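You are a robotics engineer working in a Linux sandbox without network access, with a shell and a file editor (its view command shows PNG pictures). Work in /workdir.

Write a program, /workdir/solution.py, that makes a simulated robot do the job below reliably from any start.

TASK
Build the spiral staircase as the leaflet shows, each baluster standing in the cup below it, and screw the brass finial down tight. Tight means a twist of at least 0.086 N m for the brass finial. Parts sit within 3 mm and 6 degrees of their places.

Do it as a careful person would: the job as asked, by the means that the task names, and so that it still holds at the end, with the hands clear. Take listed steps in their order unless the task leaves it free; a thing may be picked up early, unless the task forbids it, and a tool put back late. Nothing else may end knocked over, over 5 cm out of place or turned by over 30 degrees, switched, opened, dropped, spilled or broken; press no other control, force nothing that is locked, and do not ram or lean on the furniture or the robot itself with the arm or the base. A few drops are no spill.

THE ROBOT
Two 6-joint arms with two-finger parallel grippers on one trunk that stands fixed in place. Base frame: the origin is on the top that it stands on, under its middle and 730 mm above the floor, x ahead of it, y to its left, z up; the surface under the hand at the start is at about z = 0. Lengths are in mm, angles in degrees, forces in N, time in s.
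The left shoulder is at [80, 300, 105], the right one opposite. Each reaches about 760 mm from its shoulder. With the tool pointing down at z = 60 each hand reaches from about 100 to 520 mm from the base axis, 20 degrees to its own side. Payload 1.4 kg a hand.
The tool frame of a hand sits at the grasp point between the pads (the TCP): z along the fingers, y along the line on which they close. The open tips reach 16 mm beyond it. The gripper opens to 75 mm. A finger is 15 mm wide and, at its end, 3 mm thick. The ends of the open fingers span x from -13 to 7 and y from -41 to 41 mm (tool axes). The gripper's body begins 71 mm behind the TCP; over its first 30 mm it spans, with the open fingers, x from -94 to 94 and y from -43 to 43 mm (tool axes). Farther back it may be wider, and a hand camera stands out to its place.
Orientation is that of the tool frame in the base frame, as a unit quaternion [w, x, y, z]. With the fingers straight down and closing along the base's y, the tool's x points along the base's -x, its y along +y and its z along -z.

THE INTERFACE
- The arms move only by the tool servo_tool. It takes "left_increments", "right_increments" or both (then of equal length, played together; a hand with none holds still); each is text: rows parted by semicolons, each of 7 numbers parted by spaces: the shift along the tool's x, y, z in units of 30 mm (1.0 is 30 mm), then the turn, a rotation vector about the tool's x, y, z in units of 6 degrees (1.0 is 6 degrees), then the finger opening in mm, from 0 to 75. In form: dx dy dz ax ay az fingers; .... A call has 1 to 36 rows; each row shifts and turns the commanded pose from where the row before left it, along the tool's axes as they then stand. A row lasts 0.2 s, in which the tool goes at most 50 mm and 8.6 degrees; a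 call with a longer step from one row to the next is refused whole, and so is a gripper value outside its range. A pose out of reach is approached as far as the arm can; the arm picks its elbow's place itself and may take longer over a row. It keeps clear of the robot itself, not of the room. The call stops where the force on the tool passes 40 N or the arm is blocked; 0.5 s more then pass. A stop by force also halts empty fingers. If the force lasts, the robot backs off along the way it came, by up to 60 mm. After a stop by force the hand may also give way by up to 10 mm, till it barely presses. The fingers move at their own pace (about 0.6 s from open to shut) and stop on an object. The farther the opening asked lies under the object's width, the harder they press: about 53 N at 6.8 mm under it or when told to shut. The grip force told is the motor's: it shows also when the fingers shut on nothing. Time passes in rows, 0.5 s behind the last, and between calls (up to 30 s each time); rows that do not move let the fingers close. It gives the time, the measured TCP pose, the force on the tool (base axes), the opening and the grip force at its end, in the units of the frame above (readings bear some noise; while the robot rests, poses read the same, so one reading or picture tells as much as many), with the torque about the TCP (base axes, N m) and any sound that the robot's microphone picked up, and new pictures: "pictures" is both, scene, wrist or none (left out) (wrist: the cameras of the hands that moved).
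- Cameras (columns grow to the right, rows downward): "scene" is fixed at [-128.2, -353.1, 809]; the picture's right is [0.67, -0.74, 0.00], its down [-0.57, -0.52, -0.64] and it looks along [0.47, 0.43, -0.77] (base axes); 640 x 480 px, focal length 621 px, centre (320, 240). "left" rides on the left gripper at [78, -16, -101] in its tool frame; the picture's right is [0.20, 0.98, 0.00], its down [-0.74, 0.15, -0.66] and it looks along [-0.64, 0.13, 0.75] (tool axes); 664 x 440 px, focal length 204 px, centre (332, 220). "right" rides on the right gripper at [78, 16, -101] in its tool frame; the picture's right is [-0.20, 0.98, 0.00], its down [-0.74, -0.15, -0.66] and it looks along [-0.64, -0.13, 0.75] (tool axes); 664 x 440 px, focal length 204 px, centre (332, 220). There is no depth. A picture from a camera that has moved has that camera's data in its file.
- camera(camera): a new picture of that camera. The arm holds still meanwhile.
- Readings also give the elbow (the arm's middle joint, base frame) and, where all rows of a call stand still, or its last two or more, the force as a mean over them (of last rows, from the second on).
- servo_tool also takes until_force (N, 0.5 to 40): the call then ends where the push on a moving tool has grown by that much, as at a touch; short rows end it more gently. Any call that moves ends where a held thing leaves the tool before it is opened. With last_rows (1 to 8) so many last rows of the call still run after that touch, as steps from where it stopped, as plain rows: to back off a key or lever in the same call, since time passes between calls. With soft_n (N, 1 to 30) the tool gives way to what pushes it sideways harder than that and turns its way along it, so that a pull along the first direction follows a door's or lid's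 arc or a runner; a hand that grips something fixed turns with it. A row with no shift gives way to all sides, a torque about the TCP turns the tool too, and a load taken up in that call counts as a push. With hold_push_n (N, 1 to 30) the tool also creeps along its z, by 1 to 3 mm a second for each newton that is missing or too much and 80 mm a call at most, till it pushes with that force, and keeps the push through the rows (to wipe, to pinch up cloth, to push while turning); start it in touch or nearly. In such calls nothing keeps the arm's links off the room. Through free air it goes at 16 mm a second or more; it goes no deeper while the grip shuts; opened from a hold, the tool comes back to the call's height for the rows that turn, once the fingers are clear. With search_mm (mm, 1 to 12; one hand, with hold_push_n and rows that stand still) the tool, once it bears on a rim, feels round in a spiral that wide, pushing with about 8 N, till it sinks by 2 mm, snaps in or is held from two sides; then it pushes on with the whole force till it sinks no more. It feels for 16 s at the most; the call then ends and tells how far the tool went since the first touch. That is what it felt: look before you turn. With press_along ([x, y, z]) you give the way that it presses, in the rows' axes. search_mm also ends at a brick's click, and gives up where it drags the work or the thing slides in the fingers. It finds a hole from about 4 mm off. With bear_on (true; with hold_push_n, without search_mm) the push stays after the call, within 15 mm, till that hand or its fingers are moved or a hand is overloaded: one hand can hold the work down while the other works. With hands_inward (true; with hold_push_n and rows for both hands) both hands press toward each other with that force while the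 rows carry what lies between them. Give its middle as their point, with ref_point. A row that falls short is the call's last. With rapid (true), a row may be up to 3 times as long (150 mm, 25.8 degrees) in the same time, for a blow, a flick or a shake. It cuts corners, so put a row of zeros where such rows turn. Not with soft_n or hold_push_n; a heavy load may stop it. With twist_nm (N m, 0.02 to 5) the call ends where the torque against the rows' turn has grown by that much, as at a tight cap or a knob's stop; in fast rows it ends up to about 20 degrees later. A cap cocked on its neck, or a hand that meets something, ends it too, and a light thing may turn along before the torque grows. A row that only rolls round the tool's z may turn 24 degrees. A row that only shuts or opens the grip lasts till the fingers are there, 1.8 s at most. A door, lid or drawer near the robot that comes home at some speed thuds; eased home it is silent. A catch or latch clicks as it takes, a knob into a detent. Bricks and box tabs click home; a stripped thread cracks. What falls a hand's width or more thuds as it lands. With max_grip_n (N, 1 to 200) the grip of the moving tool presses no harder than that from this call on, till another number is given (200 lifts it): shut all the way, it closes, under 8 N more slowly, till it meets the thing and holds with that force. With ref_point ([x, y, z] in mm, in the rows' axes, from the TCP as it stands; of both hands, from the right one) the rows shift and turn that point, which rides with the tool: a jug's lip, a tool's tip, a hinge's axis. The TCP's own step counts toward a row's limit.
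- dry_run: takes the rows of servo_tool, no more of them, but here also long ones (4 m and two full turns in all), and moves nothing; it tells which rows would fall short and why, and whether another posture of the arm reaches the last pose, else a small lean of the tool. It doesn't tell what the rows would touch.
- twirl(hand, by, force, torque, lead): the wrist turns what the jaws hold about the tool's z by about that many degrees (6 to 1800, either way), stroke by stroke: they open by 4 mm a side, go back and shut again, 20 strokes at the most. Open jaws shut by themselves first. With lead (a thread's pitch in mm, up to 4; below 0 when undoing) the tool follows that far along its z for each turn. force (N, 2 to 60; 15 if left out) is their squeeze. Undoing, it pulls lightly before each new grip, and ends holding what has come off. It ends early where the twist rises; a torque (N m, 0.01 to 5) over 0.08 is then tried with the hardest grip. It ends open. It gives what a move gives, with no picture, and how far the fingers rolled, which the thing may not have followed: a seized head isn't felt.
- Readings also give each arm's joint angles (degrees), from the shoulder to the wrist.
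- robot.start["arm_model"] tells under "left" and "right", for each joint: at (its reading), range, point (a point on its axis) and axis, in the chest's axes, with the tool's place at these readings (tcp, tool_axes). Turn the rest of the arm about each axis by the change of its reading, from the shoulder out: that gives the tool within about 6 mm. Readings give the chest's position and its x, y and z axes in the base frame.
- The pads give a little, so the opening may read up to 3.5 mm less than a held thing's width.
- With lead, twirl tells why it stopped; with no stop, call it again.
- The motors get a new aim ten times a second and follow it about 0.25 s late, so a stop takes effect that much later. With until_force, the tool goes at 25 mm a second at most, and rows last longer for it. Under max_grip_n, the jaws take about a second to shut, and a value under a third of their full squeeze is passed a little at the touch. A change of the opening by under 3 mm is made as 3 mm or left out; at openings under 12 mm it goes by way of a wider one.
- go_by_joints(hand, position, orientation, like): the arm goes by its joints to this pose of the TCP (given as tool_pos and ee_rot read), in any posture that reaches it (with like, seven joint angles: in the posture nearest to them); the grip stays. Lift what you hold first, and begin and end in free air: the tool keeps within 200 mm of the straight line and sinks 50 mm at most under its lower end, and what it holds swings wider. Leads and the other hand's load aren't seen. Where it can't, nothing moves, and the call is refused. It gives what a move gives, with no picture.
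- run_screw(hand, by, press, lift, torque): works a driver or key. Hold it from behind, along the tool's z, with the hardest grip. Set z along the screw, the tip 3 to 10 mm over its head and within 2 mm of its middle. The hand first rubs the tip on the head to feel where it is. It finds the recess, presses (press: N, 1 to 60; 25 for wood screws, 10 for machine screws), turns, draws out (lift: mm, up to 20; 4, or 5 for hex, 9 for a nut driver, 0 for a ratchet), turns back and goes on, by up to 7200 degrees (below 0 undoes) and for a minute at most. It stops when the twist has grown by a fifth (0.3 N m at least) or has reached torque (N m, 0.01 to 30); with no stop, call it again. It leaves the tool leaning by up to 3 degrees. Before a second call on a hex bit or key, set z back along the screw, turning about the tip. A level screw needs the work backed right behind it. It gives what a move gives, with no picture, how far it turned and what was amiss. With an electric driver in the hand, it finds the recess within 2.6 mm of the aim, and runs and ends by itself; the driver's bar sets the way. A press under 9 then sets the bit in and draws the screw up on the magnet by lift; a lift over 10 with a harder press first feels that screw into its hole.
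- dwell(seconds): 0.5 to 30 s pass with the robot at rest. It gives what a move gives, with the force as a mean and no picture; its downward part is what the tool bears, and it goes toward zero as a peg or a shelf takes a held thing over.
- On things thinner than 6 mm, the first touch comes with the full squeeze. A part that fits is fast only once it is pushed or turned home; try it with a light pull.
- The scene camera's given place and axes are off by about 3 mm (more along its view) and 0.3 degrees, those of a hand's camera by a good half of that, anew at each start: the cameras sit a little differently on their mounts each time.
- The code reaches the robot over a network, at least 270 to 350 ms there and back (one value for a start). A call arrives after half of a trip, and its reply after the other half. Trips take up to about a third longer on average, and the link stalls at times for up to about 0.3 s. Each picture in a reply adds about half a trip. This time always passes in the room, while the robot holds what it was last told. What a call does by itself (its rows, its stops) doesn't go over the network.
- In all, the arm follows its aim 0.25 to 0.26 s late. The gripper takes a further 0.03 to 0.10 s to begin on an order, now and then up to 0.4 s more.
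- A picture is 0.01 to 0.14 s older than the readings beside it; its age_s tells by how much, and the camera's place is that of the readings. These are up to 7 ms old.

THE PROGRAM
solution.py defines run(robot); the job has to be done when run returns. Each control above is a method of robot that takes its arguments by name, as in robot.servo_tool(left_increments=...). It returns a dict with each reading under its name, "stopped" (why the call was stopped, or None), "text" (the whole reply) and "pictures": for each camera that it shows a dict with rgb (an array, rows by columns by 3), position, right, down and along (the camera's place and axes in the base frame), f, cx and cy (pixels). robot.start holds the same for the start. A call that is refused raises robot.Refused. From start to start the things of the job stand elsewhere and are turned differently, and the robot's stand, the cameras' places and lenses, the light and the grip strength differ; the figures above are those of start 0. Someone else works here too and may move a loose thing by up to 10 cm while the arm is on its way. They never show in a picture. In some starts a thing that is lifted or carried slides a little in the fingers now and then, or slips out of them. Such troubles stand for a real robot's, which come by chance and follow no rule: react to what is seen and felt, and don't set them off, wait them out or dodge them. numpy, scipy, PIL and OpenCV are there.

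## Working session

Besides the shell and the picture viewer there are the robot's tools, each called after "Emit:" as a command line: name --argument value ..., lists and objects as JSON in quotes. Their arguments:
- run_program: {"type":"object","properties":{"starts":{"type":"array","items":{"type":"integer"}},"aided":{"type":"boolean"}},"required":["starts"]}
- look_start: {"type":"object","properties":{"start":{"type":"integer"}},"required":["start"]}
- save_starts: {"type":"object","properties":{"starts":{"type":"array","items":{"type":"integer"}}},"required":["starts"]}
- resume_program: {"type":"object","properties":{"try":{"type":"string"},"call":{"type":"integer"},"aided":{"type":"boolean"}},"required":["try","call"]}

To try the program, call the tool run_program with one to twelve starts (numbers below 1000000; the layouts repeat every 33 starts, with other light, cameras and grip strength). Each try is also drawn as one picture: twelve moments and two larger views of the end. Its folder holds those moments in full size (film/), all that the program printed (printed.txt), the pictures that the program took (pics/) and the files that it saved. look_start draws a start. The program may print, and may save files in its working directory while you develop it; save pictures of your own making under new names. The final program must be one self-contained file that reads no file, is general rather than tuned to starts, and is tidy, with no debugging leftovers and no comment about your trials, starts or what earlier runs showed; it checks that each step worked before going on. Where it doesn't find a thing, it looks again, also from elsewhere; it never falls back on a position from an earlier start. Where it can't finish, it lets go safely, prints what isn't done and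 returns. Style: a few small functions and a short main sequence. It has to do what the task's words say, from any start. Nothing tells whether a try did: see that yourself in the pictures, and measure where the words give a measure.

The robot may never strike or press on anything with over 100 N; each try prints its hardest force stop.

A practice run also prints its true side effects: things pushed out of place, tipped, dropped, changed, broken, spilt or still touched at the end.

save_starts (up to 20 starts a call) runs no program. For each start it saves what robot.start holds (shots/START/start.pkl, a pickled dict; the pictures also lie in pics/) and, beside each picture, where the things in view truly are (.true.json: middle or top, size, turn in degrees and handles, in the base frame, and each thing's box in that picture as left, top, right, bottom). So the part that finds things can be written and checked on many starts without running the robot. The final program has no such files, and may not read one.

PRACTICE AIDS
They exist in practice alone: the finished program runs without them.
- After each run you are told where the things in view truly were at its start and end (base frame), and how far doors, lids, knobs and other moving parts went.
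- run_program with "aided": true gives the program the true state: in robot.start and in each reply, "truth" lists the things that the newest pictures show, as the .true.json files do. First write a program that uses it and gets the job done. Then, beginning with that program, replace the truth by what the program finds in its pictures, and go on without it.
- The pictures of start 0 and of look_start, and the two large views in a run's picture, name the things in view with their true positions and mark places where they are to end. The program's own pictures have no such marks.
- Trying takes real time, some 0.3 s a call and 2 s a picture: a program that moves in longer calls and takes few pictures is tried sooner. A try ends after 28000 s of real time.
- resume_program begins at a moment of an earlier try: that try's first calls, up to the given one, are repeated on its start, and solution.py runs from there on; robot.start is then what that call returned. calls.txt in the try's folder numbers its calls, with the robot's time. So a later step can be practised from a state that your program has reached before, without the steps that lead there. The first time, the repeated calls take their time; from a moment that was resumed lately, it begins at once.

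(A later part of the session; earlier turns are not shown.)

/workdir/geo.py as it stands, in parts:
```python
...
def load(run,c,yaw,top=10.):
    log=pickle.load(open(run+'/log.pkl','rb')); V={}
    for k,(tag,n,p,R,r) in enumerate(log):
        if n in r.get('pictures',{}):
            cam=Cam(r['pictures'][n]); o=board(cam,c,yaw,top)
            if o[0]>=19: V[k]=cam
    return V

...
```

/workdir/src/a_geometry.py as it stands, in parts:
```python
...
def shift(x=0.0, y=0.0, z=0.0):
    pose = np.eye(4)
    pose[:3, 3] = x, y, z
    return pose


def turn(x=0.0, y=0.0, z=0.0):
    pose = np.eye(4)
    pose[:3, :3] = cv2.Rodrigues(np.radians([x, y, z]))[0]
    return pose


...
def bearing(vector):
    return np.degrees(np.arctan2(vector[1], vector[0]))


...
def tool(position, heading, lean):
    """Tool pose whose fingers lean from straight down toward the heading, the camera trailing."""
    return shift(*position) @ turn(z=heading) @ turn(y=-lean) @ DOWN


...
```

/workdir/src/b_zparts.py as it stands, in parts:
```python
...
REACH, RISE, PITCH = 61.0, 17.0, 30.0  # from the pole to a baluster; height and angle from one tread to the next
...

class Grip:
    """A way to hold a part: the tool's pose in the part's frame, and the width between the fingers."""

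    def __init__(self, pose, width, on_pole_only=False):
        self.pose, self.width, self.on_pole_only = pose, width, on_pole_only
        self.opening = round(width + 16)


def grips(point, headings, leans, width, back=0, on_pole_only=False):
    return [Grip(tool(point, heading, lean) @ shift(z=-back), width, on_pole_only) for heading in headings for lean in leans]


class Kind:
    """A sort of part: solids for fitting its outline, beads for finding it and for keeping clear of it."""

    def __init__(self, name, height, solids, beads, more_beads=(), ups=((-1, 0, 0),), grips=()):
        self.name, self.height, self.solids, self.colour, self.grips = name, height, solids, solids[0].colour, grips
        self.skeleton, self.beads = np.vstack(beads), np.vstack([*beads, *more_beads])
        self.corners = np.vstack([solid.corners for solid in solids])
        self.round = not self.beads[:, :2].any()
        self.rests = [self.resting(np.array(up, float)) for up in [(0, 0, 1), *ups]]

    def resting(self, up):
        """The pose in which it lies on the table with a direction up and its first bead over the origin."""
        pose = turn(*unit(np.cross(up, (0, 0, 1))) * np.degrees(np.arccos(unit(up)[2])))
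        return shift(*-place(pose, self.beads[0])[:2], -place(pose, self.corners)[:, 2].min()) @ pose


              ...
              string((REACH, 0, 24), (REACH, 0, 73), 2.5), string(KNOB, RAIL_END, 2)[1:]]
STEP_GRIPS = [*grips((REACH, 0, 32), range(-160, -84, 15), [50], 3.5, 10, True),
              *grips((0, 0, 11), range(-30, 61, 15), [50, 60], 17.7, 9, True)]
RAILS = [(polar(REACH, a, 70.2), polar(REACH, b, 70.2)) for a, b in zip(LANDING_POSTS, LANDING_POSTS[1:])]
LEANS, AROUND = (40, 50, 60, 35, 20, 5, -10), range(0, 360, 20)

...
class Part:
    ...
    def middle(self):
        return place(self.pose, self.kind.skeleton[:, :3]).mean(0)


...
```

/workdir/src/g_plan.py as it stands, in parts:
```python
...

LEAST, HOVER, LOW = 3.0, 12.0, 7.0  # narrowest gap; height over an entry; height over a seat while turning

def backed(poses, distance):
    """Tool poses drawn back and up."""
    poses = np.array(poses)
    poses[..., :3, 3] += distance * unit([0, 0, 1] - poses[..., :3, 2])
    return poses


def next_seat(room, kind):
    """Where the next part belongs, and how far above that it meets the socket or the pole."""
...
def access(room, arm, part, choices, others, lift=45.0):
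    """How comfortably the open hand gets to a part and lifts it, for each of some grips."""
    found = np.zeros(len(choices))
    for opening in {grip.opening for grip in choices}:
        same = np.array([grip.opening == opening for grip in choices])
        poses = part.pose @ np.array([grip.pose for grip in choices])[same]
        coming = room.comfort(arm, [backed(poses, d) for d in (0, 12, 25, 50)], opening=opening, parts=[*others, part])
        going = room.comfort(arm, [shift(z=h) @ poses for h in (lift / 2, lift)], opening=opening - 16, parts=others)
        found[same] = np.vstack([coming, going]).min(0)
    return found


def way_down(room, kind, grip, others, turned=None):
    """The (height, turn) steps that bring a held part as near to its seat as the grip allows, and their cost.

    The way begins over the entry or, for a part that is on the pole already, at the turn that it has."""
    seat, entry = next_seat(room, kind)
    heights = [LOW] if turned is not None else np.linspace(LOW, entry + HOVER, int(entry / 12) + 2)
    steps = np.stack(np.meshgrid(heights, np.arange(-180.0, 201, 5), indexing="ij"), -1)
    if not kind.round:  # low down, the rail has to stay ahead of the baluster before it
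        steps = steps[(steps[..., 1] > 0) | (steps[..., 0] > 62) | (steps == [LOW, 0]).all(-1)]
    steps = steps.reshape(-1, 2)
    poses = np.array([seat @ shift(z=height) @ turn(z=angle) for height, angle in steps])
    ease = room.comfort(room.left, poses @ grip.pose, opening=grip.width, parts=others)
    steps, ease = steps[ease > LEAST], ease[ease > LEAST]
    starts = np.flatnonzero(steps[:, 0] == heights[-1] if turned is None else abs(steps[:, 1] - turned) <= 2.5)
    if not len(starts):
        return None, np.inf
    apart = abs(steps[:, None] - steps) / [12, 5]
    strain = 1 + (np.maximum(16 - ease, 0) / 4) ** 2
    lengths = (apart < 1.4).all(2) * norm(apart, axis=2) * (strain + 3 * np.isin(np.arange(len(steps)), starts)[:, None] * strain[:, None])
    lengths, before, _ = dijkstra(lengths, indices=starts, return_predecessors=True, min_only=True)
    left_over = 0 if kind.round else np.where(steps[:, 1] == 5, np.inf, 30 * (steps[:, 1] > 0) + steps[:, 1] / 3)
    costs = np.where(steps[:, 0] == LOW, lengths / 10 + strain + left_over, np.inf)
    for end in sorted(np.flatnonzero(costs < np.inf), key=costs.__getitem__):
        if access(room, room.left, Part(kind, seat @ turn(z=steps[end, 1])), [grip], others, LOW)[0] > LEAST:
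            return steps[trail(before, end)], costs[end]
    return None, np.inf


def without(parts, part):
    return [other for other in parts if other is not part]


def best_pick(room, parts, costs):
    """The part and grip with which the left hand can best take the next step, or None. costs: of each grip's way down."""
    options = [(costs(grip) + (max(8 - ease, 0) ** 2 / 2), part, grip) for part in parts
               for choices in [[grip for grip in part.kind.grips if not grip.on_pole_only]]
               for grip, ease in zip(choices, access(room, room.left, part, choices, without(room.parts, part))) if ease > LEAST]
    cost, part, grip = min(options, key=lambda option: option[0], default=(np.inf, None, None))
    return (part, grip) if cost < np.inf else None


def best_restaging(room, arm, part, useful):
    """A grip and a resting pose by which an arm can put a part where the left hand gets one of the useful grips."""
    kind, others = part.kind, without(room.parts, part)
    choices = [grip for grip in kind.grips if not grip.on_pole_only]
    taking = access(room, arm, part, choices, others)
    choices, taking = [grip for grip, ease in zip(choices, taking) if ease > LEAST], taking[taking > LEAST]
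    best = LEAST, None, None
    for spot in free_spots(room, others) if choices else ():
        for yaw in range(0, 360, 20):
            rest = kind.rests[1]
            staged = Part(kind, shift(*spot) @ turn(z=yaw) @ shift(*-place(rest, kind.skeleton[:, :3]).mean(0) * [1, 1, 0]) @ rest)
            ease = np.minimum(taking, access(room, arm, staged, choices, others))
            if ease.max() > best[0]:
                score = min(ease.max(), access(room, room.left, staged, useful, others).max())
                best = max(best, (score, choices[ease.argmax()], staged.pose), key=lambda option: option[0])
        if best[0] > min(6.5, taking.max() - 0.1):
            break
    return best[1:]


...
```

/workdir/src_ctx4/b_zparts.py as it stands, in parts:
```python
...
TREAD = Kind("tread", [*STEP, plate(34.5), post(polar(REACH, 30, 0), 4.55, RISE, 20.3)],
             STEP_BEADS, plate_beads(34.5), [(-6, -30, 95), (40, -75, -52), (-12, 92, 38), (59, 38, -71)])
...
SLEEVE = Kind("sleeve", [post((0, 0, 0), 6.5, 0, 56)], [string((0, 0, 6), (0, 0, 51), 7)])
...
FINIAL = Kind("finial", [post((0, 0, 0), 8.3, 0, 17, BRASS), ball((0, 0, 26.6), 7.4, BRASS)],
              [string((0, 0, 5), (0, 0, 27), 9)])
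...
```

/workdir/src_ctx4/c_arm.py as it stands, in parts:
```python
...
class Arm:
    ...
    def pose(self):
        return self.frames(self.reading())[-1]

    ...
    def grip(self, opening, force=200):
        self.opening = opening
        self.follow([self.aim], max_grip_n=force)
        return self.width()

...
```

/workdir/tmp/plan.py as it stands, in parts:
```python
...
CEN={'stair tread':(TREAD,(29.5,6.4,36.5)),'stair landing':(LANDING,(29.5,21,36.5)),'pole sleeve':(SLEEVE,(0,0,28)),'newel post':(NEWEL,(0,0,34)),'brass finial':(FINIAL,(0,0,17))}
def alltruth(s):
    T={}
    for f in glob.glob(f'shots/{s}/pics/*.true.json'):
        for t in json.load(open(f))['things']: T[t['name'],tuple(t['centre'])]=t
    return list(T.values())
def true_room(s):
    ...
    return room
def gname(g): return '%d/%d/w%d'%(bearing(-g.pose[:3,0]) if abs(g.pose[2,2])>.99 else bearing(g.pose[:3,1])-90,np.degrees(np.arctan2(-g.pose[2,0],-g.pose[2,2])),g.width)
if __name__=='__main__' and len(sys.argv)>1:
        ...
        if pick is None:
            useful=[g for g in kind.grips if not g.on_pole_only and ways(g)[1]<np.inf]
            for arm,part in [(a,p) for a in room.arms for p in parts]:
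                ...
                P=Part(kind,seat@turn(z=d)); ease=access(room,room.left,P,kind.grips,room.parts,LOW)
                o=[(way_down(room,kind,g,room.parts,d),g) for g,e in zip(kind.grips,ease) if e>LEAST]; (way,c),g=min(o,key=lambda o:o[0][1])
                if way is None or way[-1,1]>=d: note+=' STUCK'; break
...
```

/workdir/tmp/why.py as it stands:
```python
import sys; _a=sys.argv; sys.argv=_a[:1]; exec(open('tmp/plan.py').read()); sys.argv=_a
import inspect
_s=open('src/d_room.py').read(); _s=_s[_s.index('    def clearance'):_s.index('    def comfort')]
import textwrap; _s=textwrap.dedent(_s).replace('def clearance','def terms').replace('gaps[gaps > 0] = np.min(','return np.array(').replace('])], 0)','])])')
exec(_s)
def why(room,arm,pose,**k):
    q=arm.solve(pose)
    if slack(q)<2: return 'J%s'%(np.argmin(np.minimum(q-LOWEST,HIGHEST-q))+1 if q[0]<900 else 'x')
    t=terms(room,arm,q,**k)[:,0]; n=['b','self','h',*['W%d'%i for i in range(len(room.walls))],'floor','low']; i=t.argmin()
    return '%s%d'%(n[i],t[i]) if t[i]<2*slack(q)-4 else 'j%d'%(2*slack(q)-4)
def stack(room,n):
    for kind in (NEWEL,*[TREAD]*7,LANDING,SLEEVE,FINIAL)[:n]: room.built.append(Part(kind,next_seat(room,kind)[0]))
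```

```bash
cd /workdir && python3 - <<'E'
p='src/g_plan.py'; s=open(p).read()
s=s.replace("LEAST, HOVER, LOW = 3.0, 12.0, 7.0  # narrowest gap; height over an entry; height over a seat while turning",
"LEAST, STANDOFF = 3.0, 36.0  # the narrowest gap allowed; how far from a grip the hand begins and ends\nHOVER, LOW = 12.0, 7.0  # heights of a held part over an entry and over its seat")
s=s.replace("for d in (0, 12, 25, 50)]","for d in np.linspace(0, STANDOFF, 4)]")
s=s.replace("opening=opening - 16, parts=others","opening=opening - 10, parts=others").replace("opening=grip.width, parts=others","opening=grip.opening - 10, parts=others")
s=s.replace("np.arange(-180.0, 201, 5), indexing=\"ij\"), -1)","np.arange(-150.0, 261, 5), indexing=\"ij\"), -1)")
s=s.replace("steps[(steps[..., 1] > 0) | (steps","steps[(abs(steps[..., 1] - 103) < 100) | (steps")
open(p,'w').write(s)
p='src/b_zparts.py'; s=open(p).read()
s=s.replace("range(-30, 61, 15), [50, 60], 17.7","range(-45, 46, 15), [56, 62], 17.7")
open(p,'w').write(s)
E
(python3 tmp/plan.py $(seq 0 2 32) > tmp/p0.txt &  python3 tmp/plan.py $(seq 1 2 31) > tmp/p1.txt; wait); sort -n tmp/p0.txt tmp/p1.txt | sed -e 's/array//g' -e 's/ c[0-9]*//g' -e 's/ d0//g' -e 's/\/w[0-9]*//g' | cut -c1-330
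```

```text
0 6 ne 40/40|tr 78/40|tr 78/59|tr 78/40|tr 78/40|tr -102/40 d50 >-85/50 d25 STUCK|tr FAIL [([115., -54.]), ([ 627., -119.])]|tr FAIL [([ 627., -119.])]|la 90/40 d125 >-203/50 d55 >-90/35|sl -240/50|fi FAIL [([239., 227.])]
1 7 ne -160/20|tr 78/40|tr -102/35|tr 78/40 d145 >-102/5 d10 >-102/59|tr 78/40 d120 >-145/50|trSl 78/35 d90 >-145/50|tr FAIL [([154., 241.]), ([ 88., 436.])]|tr FAIL [([ 88., 436.])]|la -36/35 d145 >-23/59 d120 >90/50 d10 >-203/40|sl -180/50|fi FAIL [([236., 626.])]
2 6 ne 59/40|tr 78/35 d10 >-145/50|tr 78/59|tr 78/40|tr 78/35|trSl 78/59|tr FAIL [([315., 132.]), ([625., 178.])]|tr FAIL [([625., 178.])]|la -63/35|sl -180/50|fi -180/-75
3 6 ne -220/40|tr -102/40|tr 78/59|tr 78/50|trSl 78/50|trSl 78/50|tr FAIL [([267., 236.]), ([477., 376.])]|tr FAIL [([477., 376.])]|la -63/35|sl -180/50|fi 0/75
4 6 ne -260/40|tr 78/40|tr 78/59|tr 78/50|tr 78/59|tr 78/40|tr -102/35 d50 >-85/50 d25 STUCK|tr FAIL [([135., 405.])]|la -63/35|sl 20/50|fi FAIL [([481., 155.])]
5 7 ne -220/40|tr -102/40|tr 78/40|tr 78/40|tr 78/40|tr FAIL [([108., 412.]), ([188., 269.]), ([554., 236.])]|tr FAIL [([188., 269.]), ([554., 236.])]|tr FAIL [([554., 236.])]|la FAIL [([460., 690.])]|sl -160/50|fi 0/90
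6 5 ne -|tr 78/40|tr 78/59|tr 78/59|tr 78/50|tr -102/40 d55 >-85/50 d30 STUCK|tr FAIL [([ 448., -139.]), ([633., -44.])]|tr FAIL [([633., -44.])]|la -90/35|sl -|fi 0/90
7 6 ne -260/40|tr 78/40|tr 78/59|tr 78/35|tr -102/35 d85 >-85/50 d60 STUCK|tr -102/35 d60 >-85/50 d35 STUCK|tr -102/35 d35 >-85/50 d10 STUCK|trSl 78/50 d170 STUCK|la -90/35|sl 0/50|fi FAIL [([321., 279.])]
8 6 ne 40/40|tr 78/40|tr 78/59|tr 78/40|tr 78/35|tr -102/59 d45 >-85/50 d20 STUCK|tr FAIL [([ 622., -153.]), ([148., 207.])]|tr FAIL [([148., 207.])]|la -63/35|sl 20/50|fiSl 0/90
9 7 ne 0/40|tr 78/40|tr 78/59|tr 78/59|tr -102/59 d90 >-85/50 d65 STUCK|tr -102/40 d60 >-85/50 d40 STUCK|tr FAIL [([ 562., -184.]), ([152., 213.])]|tr FAIL [([152., 213.])]|la -243/35 d115 >-203/40 d70 >-90/35|sl 0/50|fiSl 0/90
10 5 ne 40/40|tr 78/40|tr 78/59|tr 78/59|tr 78/59|tr 78/59|trSl 78/59 d200 STUCK|trSl 78/50 d170 STUCK|la -63/35|sl 0/50|fi 0/90
11 8 ne 0/40|tr 78/40|tr 78/50|tr 78/59|tr 78/59|tr -102/40 d40 >-85/50 d15 STUCK|trSl 78/40 d175 >-145/50 d50 >-85/50|tr FAIL [([ 595., -166.])]|la -90/35|sl 0/50|fiSl 0/90
12 9 ne 40/40|tr 78/40 d55 >-102/35|tr 78/35 d25 >-145/50|tr 78/59 d10 >-145/50|trSl 78/40|trSl 78/59|trSr -102/40 d120 >-85/50 d95 STUCK|tr FAIL [([ 609., -110.])]|laSl -90/35 d60 >-23/40|sl 0/50|fi FAIL [([138., -30.])]
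13 7 ne 40/40|tr 78/40|tr 78/59|tr 78/59|tr -102/40 d85 >-85/50 d60 STUCK|trSl 78/59|tr FAIL [([ 432., -121.]), ([179., 303.])]|tr FAIL [([179., 303.])]|la -23/50|sl -240/50|fi FAIL [([137., 111.])]
14 6 ne 40/40|tr 78/40|tr 78/59|tr 78/59|tr 78/50|tr -102/40 d55 >-85/50 d35 STUCK|tr -102/40 d30 >-85/50 d10 STUCK|trSr 78/50 d170 STUCK|la -90/35|sl -240/50|fi 0/90
15 6 ne -40/40|tr 78/40|tr 78/59|tr 78/59|tr 78/59|trSl 78/59|trSl -102/40 d40 >-85/50 d10 STUCK|trSl 78/50 d175 STUCK|la -216/50 d85 >-90/50|sl 0/50|fi FAIL [([290., 225.])]
16 7 ne 40/40|tr 78/40|tr 78/59|tr 78/59|tr -102/40 d75 >-85/50 d55 STUCK|tr -102/40 d50 >-85/50 d25 STUCK|tr -102/50 d20 >-85/50|trSl 78/50 d160 STUCK|la -203/40 d55 >-90/35|sl 0/50|fiSl 0/90
17 5 ne 0/40|tr 78/40|tr 78/59|tr 78/59|tr 78/59|tr 78/59|trSl -102/40 d30 >-85/50 d10 STUCK|tr -|la -243/35 d115 >-203/40 d70 >-90/35|sl -19/50|fi 0/90
18 8 ne 40/40|tr 78/40|tr 78/50|tr 78/40 d190 >-102/5 d95 >-85/50 d10 STUCK|trSl 78/40 d165 >-145/50 d40 >-102/59|trSl -102/35|trSr 78/40 d110 >-145/50|tr FAIL [([ 522., -104.])]|la -203/35|sl 0/50|fiSl 0/75
19 6 ne 40/40|tr 78/40|tr 78/59|tr -102/40 d105 STUCK|tr -102/40 d80 >-85/50 d55 STUCK|tr -102/40 d50 >-85/50 d25 STUCK|trSl 78/59 d190 >-145/50 d65 >-85/50|trSl -102/40|la -203/50 d55 >-90/35|sl 20/50|fi 0/105
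20 8 ne -260/40|tr 78/40|tr 78/59|tr -102/50 d115 >-85/50 d100 STUCK|tr -102/40 d85 >-85/50 d65 STUCK|tr -102/40 d60 >-85/50 d35 STUCK|trSr -102/40 d35 >-85/50 d10 STUCK|tr FAIL [([ 356., -167.])]|la FAIL [([463., 291.])]|sl 0/50|fi FAIL [([166., 259.])]
21 6 ne 40/40|tr 78/40|tr 78/59|tr 78/59|trSl 78/50|trSr 78/59|tr FAIL [([ 581., -130.])]|tr -|la -243/40 d120 >-203/50 d75 >-90/35|sl 20/50|fi 0/90
22 6 ne 40/40|tr 78/40|tr 78/59|tr 78/59|tr 78/50|tr -102/40 d45 >-85/50 d20 STUCK|tr -102/40 d20 >-85/50|tr -102/35|la -90/35|sl 20/50|fi 0/90
23 6 ne 40/40|tr 78/35 d65 >-145/50|tr 78/35 d40 >-145/50|tr 78/59 d25 >-145/50|tr 78/35|trSr 78/59|tr FAIL [([611., -92.]), ([226., 406.])]|tr FAIL [([226., 406.])]|la -203/40 d165 >-90/50 d60 >-23/40|sl 0/50|fi 0/90
24 6 ne 40/40|tr 78/40|tr 78/59|tr 78/59|tr 78/59|trSl -102/40 d50 >-85/50 d25 STUCK|trSl -102/35 d25 >-85/50|tr FAIL [([102., -90.])]|la -216/50 d75 >-90/50|sl -240/50|fi -180/-75
25 5 ne -19/20|tr -102/35|tr -102/35|tr 78/40 d40 >-102/5|tr 78/40 d15 >-145/50|tr 78/59|trSl 78/40|tr FAIL [([126., 388.])]|la 90/59|sl -|fi 0/105
26 6 ne 59/40|tr -102/40|tr 78/40 d10 >-145/50|tr 78/59|tr 78/59|tr 78/35|trSl 78/50|tr FAIL [([95., 27.])]|la FAIL [([ 58., 155.])]|sl -260/50|fi 0/75
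27 6 ne 0/40|tr 78/40|tr 78/59|tr 78/50|tr 78/40|tr 78/35|tr -102/40 d55 >-85/50 d30 STUCK|trSl -102/40 d30 >-85/50 d10 STUCK|la -90/35|sl -200/50|fi FAIL [([134., 215.])]
28 6 ne 40/29|tr -102/40|tr 78/40 d130 >-102/20|tr 78/40 d105 >-145/50|tr 78/50 d80 >-145/50|trSl -102/35|trSr 78/50 d25 >-145/50|tr FAIL [([ 577., -127.])]|la -216/35|sl 0/50|fi -180/-75
29 6 ne 40/40|tr 78/40|tr 78/50|tr 78/35|tr 78/40|tr -102/50 d55 >-85/50 d30 STUCK|tr -102/40 d30 >-85/50 d10 STUCK|trSl 78/50 d170 STUCK|la -203/50 d65 >-90/35|sl 0/50|fi 0/105
30 6 ne -|tr 78/40|tr 78/59|tr 78/50|tr -102/35 d90 >-85/50 d70 STUCK|tr -102/40 d65 >-85/50 d45 STUCK|trSl -102/40 d40 >-85/50 d20 STUCK|trSl 78/40 d190 STUCK|la -90/35|sl 20/50|fi 0/90
31 5 ne 40/40|tr 78/40|tr 78/59|tr 78/50|tr 78/50|tr -102/40 d70 >-85/50 d45 STUCK|tr FAIL [([ 625., -109.]), ([173., 303.])]|tr FAIL [([173., 303.])]|la -90/35|sl -240/50|fi -180/-75
32 5 ne -200/40|tr 78/35|tr 78/50|tr 78/50|tr 78/40|tr 78/35|trSl 78/59|tr FAIL [([521.,   6.])]|la -203/40 d100 >-90/50|sl -200/50|fi -180/-75
```

```bash
cd /workdir && python3 - <<'E'
p='src/b_zparts.py'; s=open(p).read()
a=s.index('class Grip:'); b=s.index('class Kind:')
s=s[:a]+'''class Grip:
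    """A way to hold a part: the tool's pose in the part's frame, the width between the fingers, and how unwelcome it is."""

    def __init__(self, pose, width, cost):
        self.pose, self.width, self.opening, self.cost = pose, width, round(width + 16), cost


def grips(point, headings, leans, width, back=0, cost=0):
    return [Grip(tool(point, heading, lean) @ shift(z=-back), width, cost) for heading in headings for lean in leans]


'''+s[b:]
a=s.index('STEP_GRIPS ='); b=s.index('RAILS =')
s=s[:a]+'''STEP_GRIPS = [*grips((REACH, 0, 32), range(-185, -34, 15), (50, 58), 3.5, back=10, cost=15),
              *grips((0, 0, 11), (*range(-30, 61, 15), *range(150, 241, 15)), (-20, 0, 20, 40, 56, 62), 17.7, back=9, cost=15)]
'''+s[b:]
s=s.replace("(40, 50, 60, 35, 20, 5, -10)","(40, 50, 60, 35, 20, 5, -10, -25)")
open(p,'w').write(s)
p='src/g_plan.py'; s=open(p).read()
a=s.index('def best_pick'); b=s.index('def best_restaging')
s=s[:a]+'''def best_pick(room, parts, costs):
    """The part and grip with which the left hand can best take the next step, or None. costs: of each grip's way down."""
    options = [(costs(grip) + grip.cost + max(8 - ease, 0) ** 2 / 2, part, grip) for part in parts
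               for grip, ease in zip(part.kind.grips, access(room, room.left, part, part.kind.grips, without(room.parts, part)))
               if ease > LEAST]
    cost, part, grip = min(options, key=lambda option: option[0], default=(np.inf, None, None))
    return (part, grip) if cost < np.inf else None


'''+s[b:]
s=s.replace("    choices = [grip for grip in kind.grips if not grip.on_pole_only]\n    taking = access(room, arm, part, choices, others)\n    choices, taking = [grip for grip, ease in zip(choices, taking)","    taking = access(room, arm, part, kind.grips, others)\n    choices, taking = [grip for grip, ease in zip(kind.grips, taking)")
open(p,'w').write(s)
p='tmp/plan.py'; s=open(p).read()
s=s.replace("if not g.on_pole_only and ","if ").replace("key=lambda o:o[0][1])","key=lambda o:o[0][1]+o[1].cost/3,default=((None,0),0))")
s=s.replace("return '%d/%d/w%d'%(","return '%s%.0f/%.0f'%('h' if g.width==17.7 else 'b' if g.cost else '',").replace(",g.width)",")")
open(p,'w').write(s)
E
cat > tmp/allplan.sh <<'E'
(python3 tmp/plan.py $(seq 0 2 32) > tmp/p0.txt &  python3 tmp/plan.py $(seq 1 2 31) > tmp/p1.txt; wait); sort -n tmp/p0.txt tmp/p1.txt | sed -e 's/array//g' -e 's/ c[0-9]*//g' -e 's/ d0//g' -e 's/|tr /|/g' > tmp/p.txt
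E
export OMP_NUM_THREADS=1 OPENBLAS_NUM_THREADS=1; sh tmp/allplan.sh; grep -E "FAIL|STUCK" tmp/p.txt | cut -c1-300; grep -vE "FAIL|STUCK" tmp/p.txt | head -5
```

```text
0 28 ne 40/40|78/40|78/60|78/40|78/40|-102/40 d50 >b-65/58|FAIL [([115., -54.]), ([ 627., -119.])]|FAIL [([ 627., -119.])]|la 90/40 d125 >-203/50 d55 >-90/35|sl -240/50|fi FAIL [([239., 227.])]
1 34 ne -160/20|78/40|-102/35|78/40 d145 >-102/5 d10 >-102/60|78/40 d120 >b-140/50|trSl 78/35 d90 >b-140/50|trSl 78/40 d65 >b-155/58|FAIL [([154., 241.])]|la -36/35 d145 >-23/60 d120 >90/50 d10 >-203/40|sl -180/50|fi FAIL [([236., 626.])]
4 19 ne -260/40|78/40|78/60|78/50|78/60|78/40|-102/35 d50 >b-65/50|trSl 78/60 d195 STUCK|la -63/35|sl 20/50|fi FAIL [([481., 155.])]
5 38 ne -220/40|-102/40|78/40|78/40|78/40|trSl 78/60|trSl 78/60|FAIL [([554., 236.])]|la FAIL [([460., 690.])]|sl -160/50|fi 0/90
6 27 ne -|78/40|78/60|78/60|78/50|-102/40 d55 >b-80/58 d25 STUCK|trSl 78/40 d195 >b-155/58 d85 >b-80/58|FAIL [([633., -44.])]|la -90/35|sl -|fi 0/90
7 22 ne -260/40|78/40|78/60|78/35|-102/35 d85 >b-80/50 d55 STUCK|-102/35 d60 >-102/50 d55 STUCK|-102/35 d35 >b-80/58|trSl 78/50 d170 >b-155/58 d55 >-102/60|la -90/35|sl 0/50|fi FAIL [([321., 279.])]
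8 26 ne 40/40|78/40|78/60|78/40|78/35|b-65/50|trSr -102/40 d20 >b-80/58|FAIL [([148., 207.])]|la -63/35|sl 20/50|fiSl 0/90
9 28 ne 0/40|78/40|78/60|78/60|-102/60 d90 >78/-25 d85 STUCK|-102/40 d60 STUCK|trSl -102/40 d35 >b-65/58|FAIL [([ 562., -184.])]|la -243/35 d115 >-203/40 d70 >-90/35|sl 0/50|fiSl 0/90
11 27 ne 0/40|78/40|78/50|78/60|78/60|-102/40 d40 >b-65/58|trSl 78/40 d175 >b-155/58 d60 >b-95/50|FAIL [([ 595., -166.])]|la -90/35|sl 0/50|fiSl 0/90
12 48 ne 40/40|78/40 d55 >-102/35|78/35 d25 >78/-25|78/60 d10 >78/35|trSl 78/40|trSl 78/50|trSl 78/40|trSr 78/50|laSl -90/35 d60 >-23/40|sl 0/50|fi FAIL [([138., -30.])]
13 37 ne 40/40|78/40|78/60|78/60|-102/40 d85 >78/-25 d80 STUCK|trSl -102/40 d55 >b-80/50 d25 STUCK|trSl -102/40 d30 >b-80/58|FAIL [([ 432., -121.])]|la -23/50|sl -240/50|fi FAIL [([137., 111.])]
14 19 ne 40/40|78/40|78/60|78/60|78/50|-102/40 d55 STUCK|-102/40 d30 >b-80/58|trSl -102/40 d10 >-102/60|la -90/35|sl -240/50|fi 0/90
15 35 ne -40/40|78/40|78/60|78/60|78/60|trSl 78/60|trSl -102/40 d40 >b-65/50|trSl 78/50 d175 >b-155/58 d60 >b-95/50|la -216/50 d85 >-90/50|sl 0/50|fi FAIL [([290., 225.])]
16 24 ne 40/40|78/40|78/60|78/60|-102/40 d75 >b-80/50 d45 STUCK|b-65/50|-102/40 d25 >b-80/58|trSl 78/50 d160 >b-155/58 d45 >-102/60|la -203/40 d55 >-90/35|sl 0/50|fiSl 0/90
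19 28 ne 40/40|78/40|78/60|-102/40 d105 STUCK|-102/40 d80 >78/-25 d75 STUCK|-102/40 d50 >b-80/58 d20 STUCK|trSl 78/60 d190 >b-155/58 d75 >b-80/58|trSl -102/40|la -203/50 d55 >-90/35|sl 20/50|fi 0/105
20 37 ne -260/40|78/40|78/60|-102/50 d115 >78/-25 d110 STUCK|-102/40 d85 STUCK|-102/40 d60 >b-80/50 d30 STUCK|trSl -102/40 d35 >b-65/50|trSr 78/50 d175 >b-155/58 d60 >b-95/50|laSl -203/40 d70 >-90/35|sl 0/50|fi FAIL [([166., 259.])]
21 23 ne 40/40|78/40|78/60|78/60|b-140/50 d135 >-102/60 d95 STUCK|trSl 78/50|FAIL [([ 581., -130.])]|-|la -243/40 d120 >-203/50 d75 >-90/35|sl 20/50|fi 0/90
23 28 ne 40/40|78/35 d65 >-102/35|78/35 d40 >-102/20|78/60 d25 >78/5|78/35|trSl 78/60|trSl 78/60|FAIL [([611., -92.])]|la -203/40 d165 >-90/50 d60 >-23/40|sl 0/50|fi 0/90
24 33 ne 40/40|78/40|78/60|78/60|78/60|trSl -102/40 d50 >b-65/50|trSl -102/35 d25 >b-80/58|trSr 78/60 d165 STUCK|la -216/50 d75 >-90/50|sl -240/50|fi -180/-75
27 17 ne 0/40|78/40|78/60|78/50|78/40|78/35|-102/40 d55 >b-80/58 d25 STUCK|b-140/50 d70 >b-80/50|la -90/35|sl -200/50|fi FAIL [([134., 215.])]
28 30 ne 40/30|-102/40|78/40 d130 >-102/20|78/40 d105 >b-140/50|78/50 d80 >b-140/50|trSl 78/60 d55 >b-155/58|trSl 78/50 d25 >b-155/58|trSr -102/40 d195 >b-65/58 d145 STUCK|la -216/35|sl 0/50|fi -180/-75
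29 18 ne 40/40|78/40|78/50|78/35|78/40|-102/50 d55 >b-80/58 d25 STUCK|-102/40 d30 >b-80/58|b-140/50 d40 >-102/60|la -203/50 d65 >-90/35|sl 0/50|fi 0/105
30 30 ne -|78/40|78/60|78/50|-102/35 d90 >78/-25 d85 STUCK|-102/40 d65 STUCK|trSl -102/40 d40 >b-65/50|trSl 78/40 d190 STUCK|la -90/35|sl 20/50|fi 0/90
31 28 ne 40/40|78/40|78/60|78/50|78/50|-102/40 d70 >-102/50 d65 STUCK|trSl -102/40 d40 >b-65/50|trSr -102/40 d15 >b-95/50|la -90/35|sl -240/50|fi -180/-75
32 25 ne -200/40|78/35|78/50|78/50|78/40|78/35|trSl 78/60|FAIL [([521.,   6.])]|la -203/40 d100 >-90/50|sl -200/50|fi -180/-75
2 34 ne 60/40|78/35 d10 >-102/35|78/60|78/40|78/35|trSl 78/60|trSl 78/60|trSl -102/40 d45 >b-65/58|la -63/35|sl -180/50|fi -180/-75
3 40 ne -220/40|-102/40|78/60|78/50|trSl 78/50|trSl 78/50|trSl 78/60|trSl -102/40 d50 >b-65/58|la -63/35|sl -180/50|fi 0/75
10 26 ne 40/40|78/40|78/60|78/60|78/60|78/60|trSl 78/60 d200 >b-155/58 d85 >b-80/58|trSl 78/50 d170 >b-155/58 d55 >-102/60|la -63/35|sl 0/50|fi 0/90
17 20 ne 0/40|78/40|78/60|78/60|78/60|78/60|trSl -102/40 d30 >b-80/50|-|la -243/35 d115 >-203/40 d70 >-90/35|sl -20/50|fi 0/90
18 42 ne 40/40|78/40|78/50|78/40 d190 >-102/5 d95 >b-80/50|trSl 78/40 d165 >b-140/50 d35 >-102/60|trSl 78/50 d140 >b-140/50 d10 >-102/60|trSl 78/40 d110 >b-155/58|trSr 78/40 d85 >b-155/58|la -203/35|sl 0/50|fiSl 0/75
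```

```bash
cd /workdir && cat > tmp/t1.py <<'E'
exec(open('tmp/why.py').read())
room=true_room(0); L=room.left; room.loose=[p for p in room.loose if p.kind in (SLEEVE,FINIAL)]
for n in (3,5,7):
  room.built=room.built[:1]; stack(room,n)
  seat,entry=next_seat(room,TREAD); print(n-1,bearing(seat[:3,0])-bearing(seat[:3,3]-L.root))
  for g in TREAD.grips:
    if g.width>10 and gname(g)[-2:] in('40','56','62') and gname(g).split('/')[0] in ('h-30','h0','h30'):
        D=[-bearing(seat[:3,0])+bearing(seat[:3,3]-L.root)+d for d in (-20,0,20)]
        print(gname(g).ljust(8),' ; '.join(' '.join([why(room,L,seat@shift(z=LOW)@turn(z=d)@g.pose,opening=g.opening-10),*(why(room,L,backed(seat@turn(z=d)@g.pose,b),opening=g.opening,parts=[*room.parts,Part(TREAD,seat@turn(z=d))]) for b in (0,12,24,36))]) for d in D))
def allwhy(s,xy,arm=0):
    room=true_room(s); p=min(room.loose,key=lambda p:norm(p.middle()[:2]-xy)); a=room.arms[arm]
    if p.kind is FINIAL: room.loose=[p]; stack(room,10)
    else: room.loose=[p]+[q for q in room.loose if q.kind.round]
    e=access(room,a,p,p.kind.grips,without(room.parts,p)); print(s,p.kind.name,p.pose[:3,3].round(),bearing(p.pose[:3,0]).round(),p.pose[2,2].round(2),[(gname(p.kind.grips[i]),e[i].round(),[why(room,a,backed(p.pose@p.kind.grips[i].pose,b),opening=p.kind.grips[i].opening) for b in (0,36)]) for i in np.argsort(-e)[:3]])
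for s,xy,a in [(0,(115,-54),0),(0,(627,-119),1),(1,(154,241),0),(5,(554,236),0),(5,(554,236),1),(5,(460,690),0),(8,(148,207),0),(9,(562,-184),1),(11,(595,-166),1),(13,(432,-121),1),(32,(521,6),1),(0,(239,227),0),(1,(236,626),0),(4,(481,155),0),(7,(321,279),0),(12,(138,-30),0),(13,(137,111),0),(15,(290,225),0),(20,(166,259),0)]: allwhy(s,xy,a)
E
python3 tmp/t1.py | sed -e "s/np.float64//g" -e "s/'//g"
```

```text
2 -68.79020727849372
h-30/40  h-22 h-22 h-21 h-16 h-15 ; h-22 h-22 h-21 h-16 h-15 ; h-22 h-22 h-21 h-16 h-15
h-30/56  h0 h0 h1 h6 h10 ; h0 h0 h1 h6 h10 ; h0 h0 h1 h6 h10
h-30/62  h5 low2 h6 h6 h12 ; h5 low2 h6 h6 h12 ; h1 h-4 h1 h6 h12
h0/40    h-22 h-22 h-21 h-16 h-15 ; h-22 h-22 h-21 h-16 h-15 ; h-22 h-22 h-21 h-16 h-15
h0/56    h0 h-1 h1 h6 h10 ; h0 h0 h1 h6 h10 ; b-3 b-4 h0 h5 h9
h0/62    h0 h-5 h0 h5 h11 ; h3 h-2 h2 h6 h12 ; b-5 h-9 h-3 h1 h6
h30/40   h-22 h-22 h-21 h-16 h-15 ; h-22 h-22 h-21 h-16 h-15 ; h-22 h-22 h-21 h-16 h-15
h30/56   h0 h-1 h1 h5 h9 ; b-3 h-7 h-2 h1 h4 ; h-6 h-11 h-10 h-6 h0
h30/62   h0 h-5 h0 h4 h7 ; b-4 h-9 h-6 h-1 h4 ; h-11 h-11 h-10 h-7 h-4
4 -8.790207278493721
h-30/40  h-21 h-21 h-16 h-5 h6 ; h-21 h-21 h-16 h-5 h6 ; h-21 h-21 h-16 h-5 h6
h-30/56  h-1 h-1 h5 h6 h12 ; h-1 h-1 h5 h6 h12 ; h-1 h-1 h5 h6 h12
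h-30/62  h5 h4 h6 h6 h12 ; h5 h4 h6 h6 h12 ; h5 h4 h6 h6 h13
h0/40    h-21 h-21 h-16 h-5 h6 ; h-21 h-21 h-16 h-5 h6 ; h-21 h-21 h-16 h-5 h6
h0/56    h-1 h-1 h5 h6 h12 ; h-1 h-1 h5 h6 h12 ; h-1 h-1 h5 h6 h12
h0/62    h5 h6 h6 h6 h13 ; h5 h6 h6 h6 h12 ; b3 b0 h6 h6 h12
h30/40   h-21 h-21 h-16 h-5 h6 ; h-21 h-21 h-16 h-5 h6 ; h-21 h-21 h-16 h-5 h6
h30/56   h-1 h-1 h5 h6 h12 ; h-1 h-1 h5 h6 h12 ; h-1 h-1 h5 h6 h12
h30/62   h5 h4 h6 h6 h12 ; b3 b0 h6 h6 h12 ; h5 h2 h5 h6 h12
6 51.20979272150626
h-30/40  h2 h0 h6 h6 h12 ; h2 h0 h6 h6 h12 ; h2 h0 h6 h6 h12
h-30/56  h4 h3 h6 h6 h12 ; h4 h3 h6 h6 h12 ; h4 h3 h6 h6 h12
h-30/62  h5 h4 h6 h6 h12 ; h5 h4 h6 h6 h12 ; h5 h4 h6 h6 h12
h0/40    h2 h0 h6 h6 h12 ; h2 h0 h6 h6 h12 ; h2 h0 h6 h6 h12
h0/56    h4 h6 h6 h6 h12 ; h4 h6 h6 h6 h12 ; h4 h6 h6 h6 h12
h0/62    h5 h6 h6 h6 h12 ; h5 h6 h6 h6 h12 ; h5 h6 h6 h6 h13
h30/40   h2 h0 h6 h6 h12 ; h2 h0 h6 h6 h12 ; h2 h0 h6 h6 h12
h30/56   h4 h3 h6 h6 h12 ; h4 h3 h6 h6 h12 ; h4 h3 h6 h6 h12
h30/62   h5 h4 h6 h6 h12 ; h5 h4 h6 h6 h12 ; h5 h4 h6 h6 h12
0 tread [ 132. -104.    4.] 100.0 0.96 [(-102/-25, (2.0), [b2, h8]), (78/50, (0.0), [h6, j2]), (h-210/20, (-1.0), [b2, b0])]
0 tread [ 597. -162.    4.] 47.0 0.96 [(h-30/40, (-5.0), [low-4, W33]), (h-30/20, (-16.0), [W2-13, W2-9]), (b-35/50, (-17.0), [low-16, h3])]
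1 tread [153. 188.   4.] 80.0 0.96 [(h150/-0, (-4.0), [h-3, h3]), (h-210/20, (-8.0), [h-8, h-1]), (h-30/-0, (-8.0), [h-8, h-1])]
5 tread [606. 246.   4.] -178.0 0.96 [(h-210/56, (-19.0), [W3-18, W3-14]), (b-185/58, (-25.0), [W2-24, W2-22]), (b-185/50, (-26.0), [W2-23, W2-16])]
5 tread [606. 246.   4.] -178.0 0.96 [(b-155/58, (-64.0), [W2-63, W2-56]), (b-140/58, (-78.0), [W2-77, W2-73]), (b-140/50, (-79.0), [W2-64, W2-78])]
5 landing [429. 644.   2.] 16.0 0.98 [(h30/40, (4.0), [h4, h18]), (h0/40, (1.0), [h1, h18]), (h15/40, (0.0), [h0, h18])]
8 tread [126. 159.   4.] 58.0 0.96 [(h-210/-20, (3.0), [h3, h17]), (h-120/-20, (-4.0), [h-3, self11]), (h-195/-20, (-5.0), [b-4, b-2])]
9 tread [ 607. -156.    4.] -156.0 0.96 [(h-210/62, (-36.0), [W3-36, W3-25]), (h-210/56, (-44.0), [W3-42, W3-39]), (h-195/62, (-46.0), [W2-44, W2-37])]
11 tread [ 619. -119.    4.] -126.0 0.96 [(h-210/56, (-46.0), [W3-36, W3-45]), (h-210/62, (-52.0), [W3-42, W3-51]), (h-210/40, (-55.0), [W3-47, W3-55])]
13 tread [ 484. -126.    9.] 166.0 0.96 [(b-185/50, (-2.0), [h-1, h3]), (b-170/50, (-3.0), [W2-2, h3]), (-102/-10, (-4.0), [W2-4, h7])]
32 tread [572.  21.   4.] -172.0 0.96 [(h-210/62, (-36.0), [W2-35, W2-15]), (h-210/56, (-36.0), [W2-36, W2-14]), (h-195/62, (-38.0), [W2-37, W2-29])]
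0 finial [225. 227.  19.] 180.0 -0.42 [(0/105, (-9.0), [b-8, b-7]), (0/90, (-24.0), [b-23, b-4]), (0/65, (-99.0), [J4, J4])]
1 finial [238. 611.  17.] -83.0 -0.36 [(0/105, (-27.0), [W0-25, W0-27]), (0/90, (-99.0), [J4, J4]), (-180/-75, (-99.0), [J6, J6])]
4 finial [467. 147.  10.] -152.0 -0.05 [(0/105, (-24.0), [W1-24, W1-13]), (0/90, (-99.0), [W1-63, W1-57]), (-180/-75, (-99.0), [J6, J6])]
7 finial [309. 289.  15.] 139.0 -0.05 [(0/105, (7.0), [h7, h16]), (0/90, (-16.0), [b-14, b-12]), (0/75, (-40.0), [b-39, b-29])]
12 finial [136. -46.  10.] -96.0 -0.05 [(-180/-90, (7.0), [h7, h17]), (-180/-75, (7.0), [floor6, h13]), (-180/-105, (-1.0), [W20, W20])]
13 finial [153. 111.  10.] 1.0 -0.05 [(0/90, (7.0), [h7, h13]), (-180/-90, (7.0), [h7, h17]), (-180/-105, (7.0), [floor7, h16])]
15 finial [276. 221.  19.] -165.0 -0.42 [(0/105, (7.0), [h7, h15]), (0/90, (5.0), [b5, j12]), (0/65, (-99.0), [J4, J4])]
20 finial [178. 249.  10.] -40.0 -0.05 [(-180/-105, (-23.0), [self-22, self-14]), (-180/-90, (-49.0), [self-49, self-34]), (-180/-75, (-52.0), [self-51, self-36])]
```

```bash
cd /workdir && cat > tmp/t2.py <<'E'
exec(open('tmp/why.py').read())
for s in (0,5,9):
    print(s)
    for t in alltruth(s):
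        if t['name'] not in CEN and 'stair' not in t['name']: print('  ',t['name'],t['centre'],t['size'],t['yaw'],t['foot_top_z'])
ims=[]
for s,name in ((9,'scene'),(5,'scene'),(9,'right'),(5,'right')):
    S=pickle.load(open(f'shots/{s}/start.pkl','rb')); im=S['pictures'][name]['rgb']
    if name!='scene': im=im[::-1,::-1][:,12:652]
    ims.append(im)
Image.fromarray(np.vstack([np.hstack(ims[:2]),np.hstack(ims[2:])])).save('tmp/a.png')
E
python3 tmp/t2.py
```

```text
0
   glazed side panel [433.0, -294.0, 45.0] [140.0, 4.0, 80.0] -90.0 [5.0, 85.0]
   glazed side panel [471.0, -294.0, 45.0] [140.0, 4.0, 80.0] -90.0 [5.0, 85.0]
   glazed roof panel [352.0, -282.0, 9.0] [164.0, 62.0, 17.0] -90.0 [0.0, 17.0]
   glazed roof panel [260.0, -282.0, 9.0] [164.0, 62.0, 17.0] -90.0 [0.0, 17.0]
5
   potting bench [312.0, -275.0, 22.0] [120.0, 40.0, 44.0] -90.0 [0.0, 45.0]
   door gable [435.0, -254.0, 74.0] [127.0, 4.0, 139.0] 0.0 [5.0, 144.0]
   blue cactus planter [243.0, -231.0, 17.0] [52.0, 32.0, 34.0] -87.0 [0.0, 34.0]
   glazed side panel [433.0, 106.0, 45.0] [140.0, 4.0, 80.0] -90.0 [5.0, 85.0]
9
   glazed side panel [433.0, -294.0, 45.0] [140.0, 4.0, 80.0] -90.0 [5.0, 85.0]
   glazed side panel [471.0, -294.0, 45.0] [140.0, 4.0, 80.0] -90.0 [5.0, 85.0]
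   glazed roof panel [352.0, -282.0, 9.0] [164.0, 62.0, 17.0] -90.0 [0.0, 17.0]
   glazed roof panel [260.0, -282.0, 9.0] [164.0, 62.0, 17.0] -90.0 [0.0, 17.0]
```

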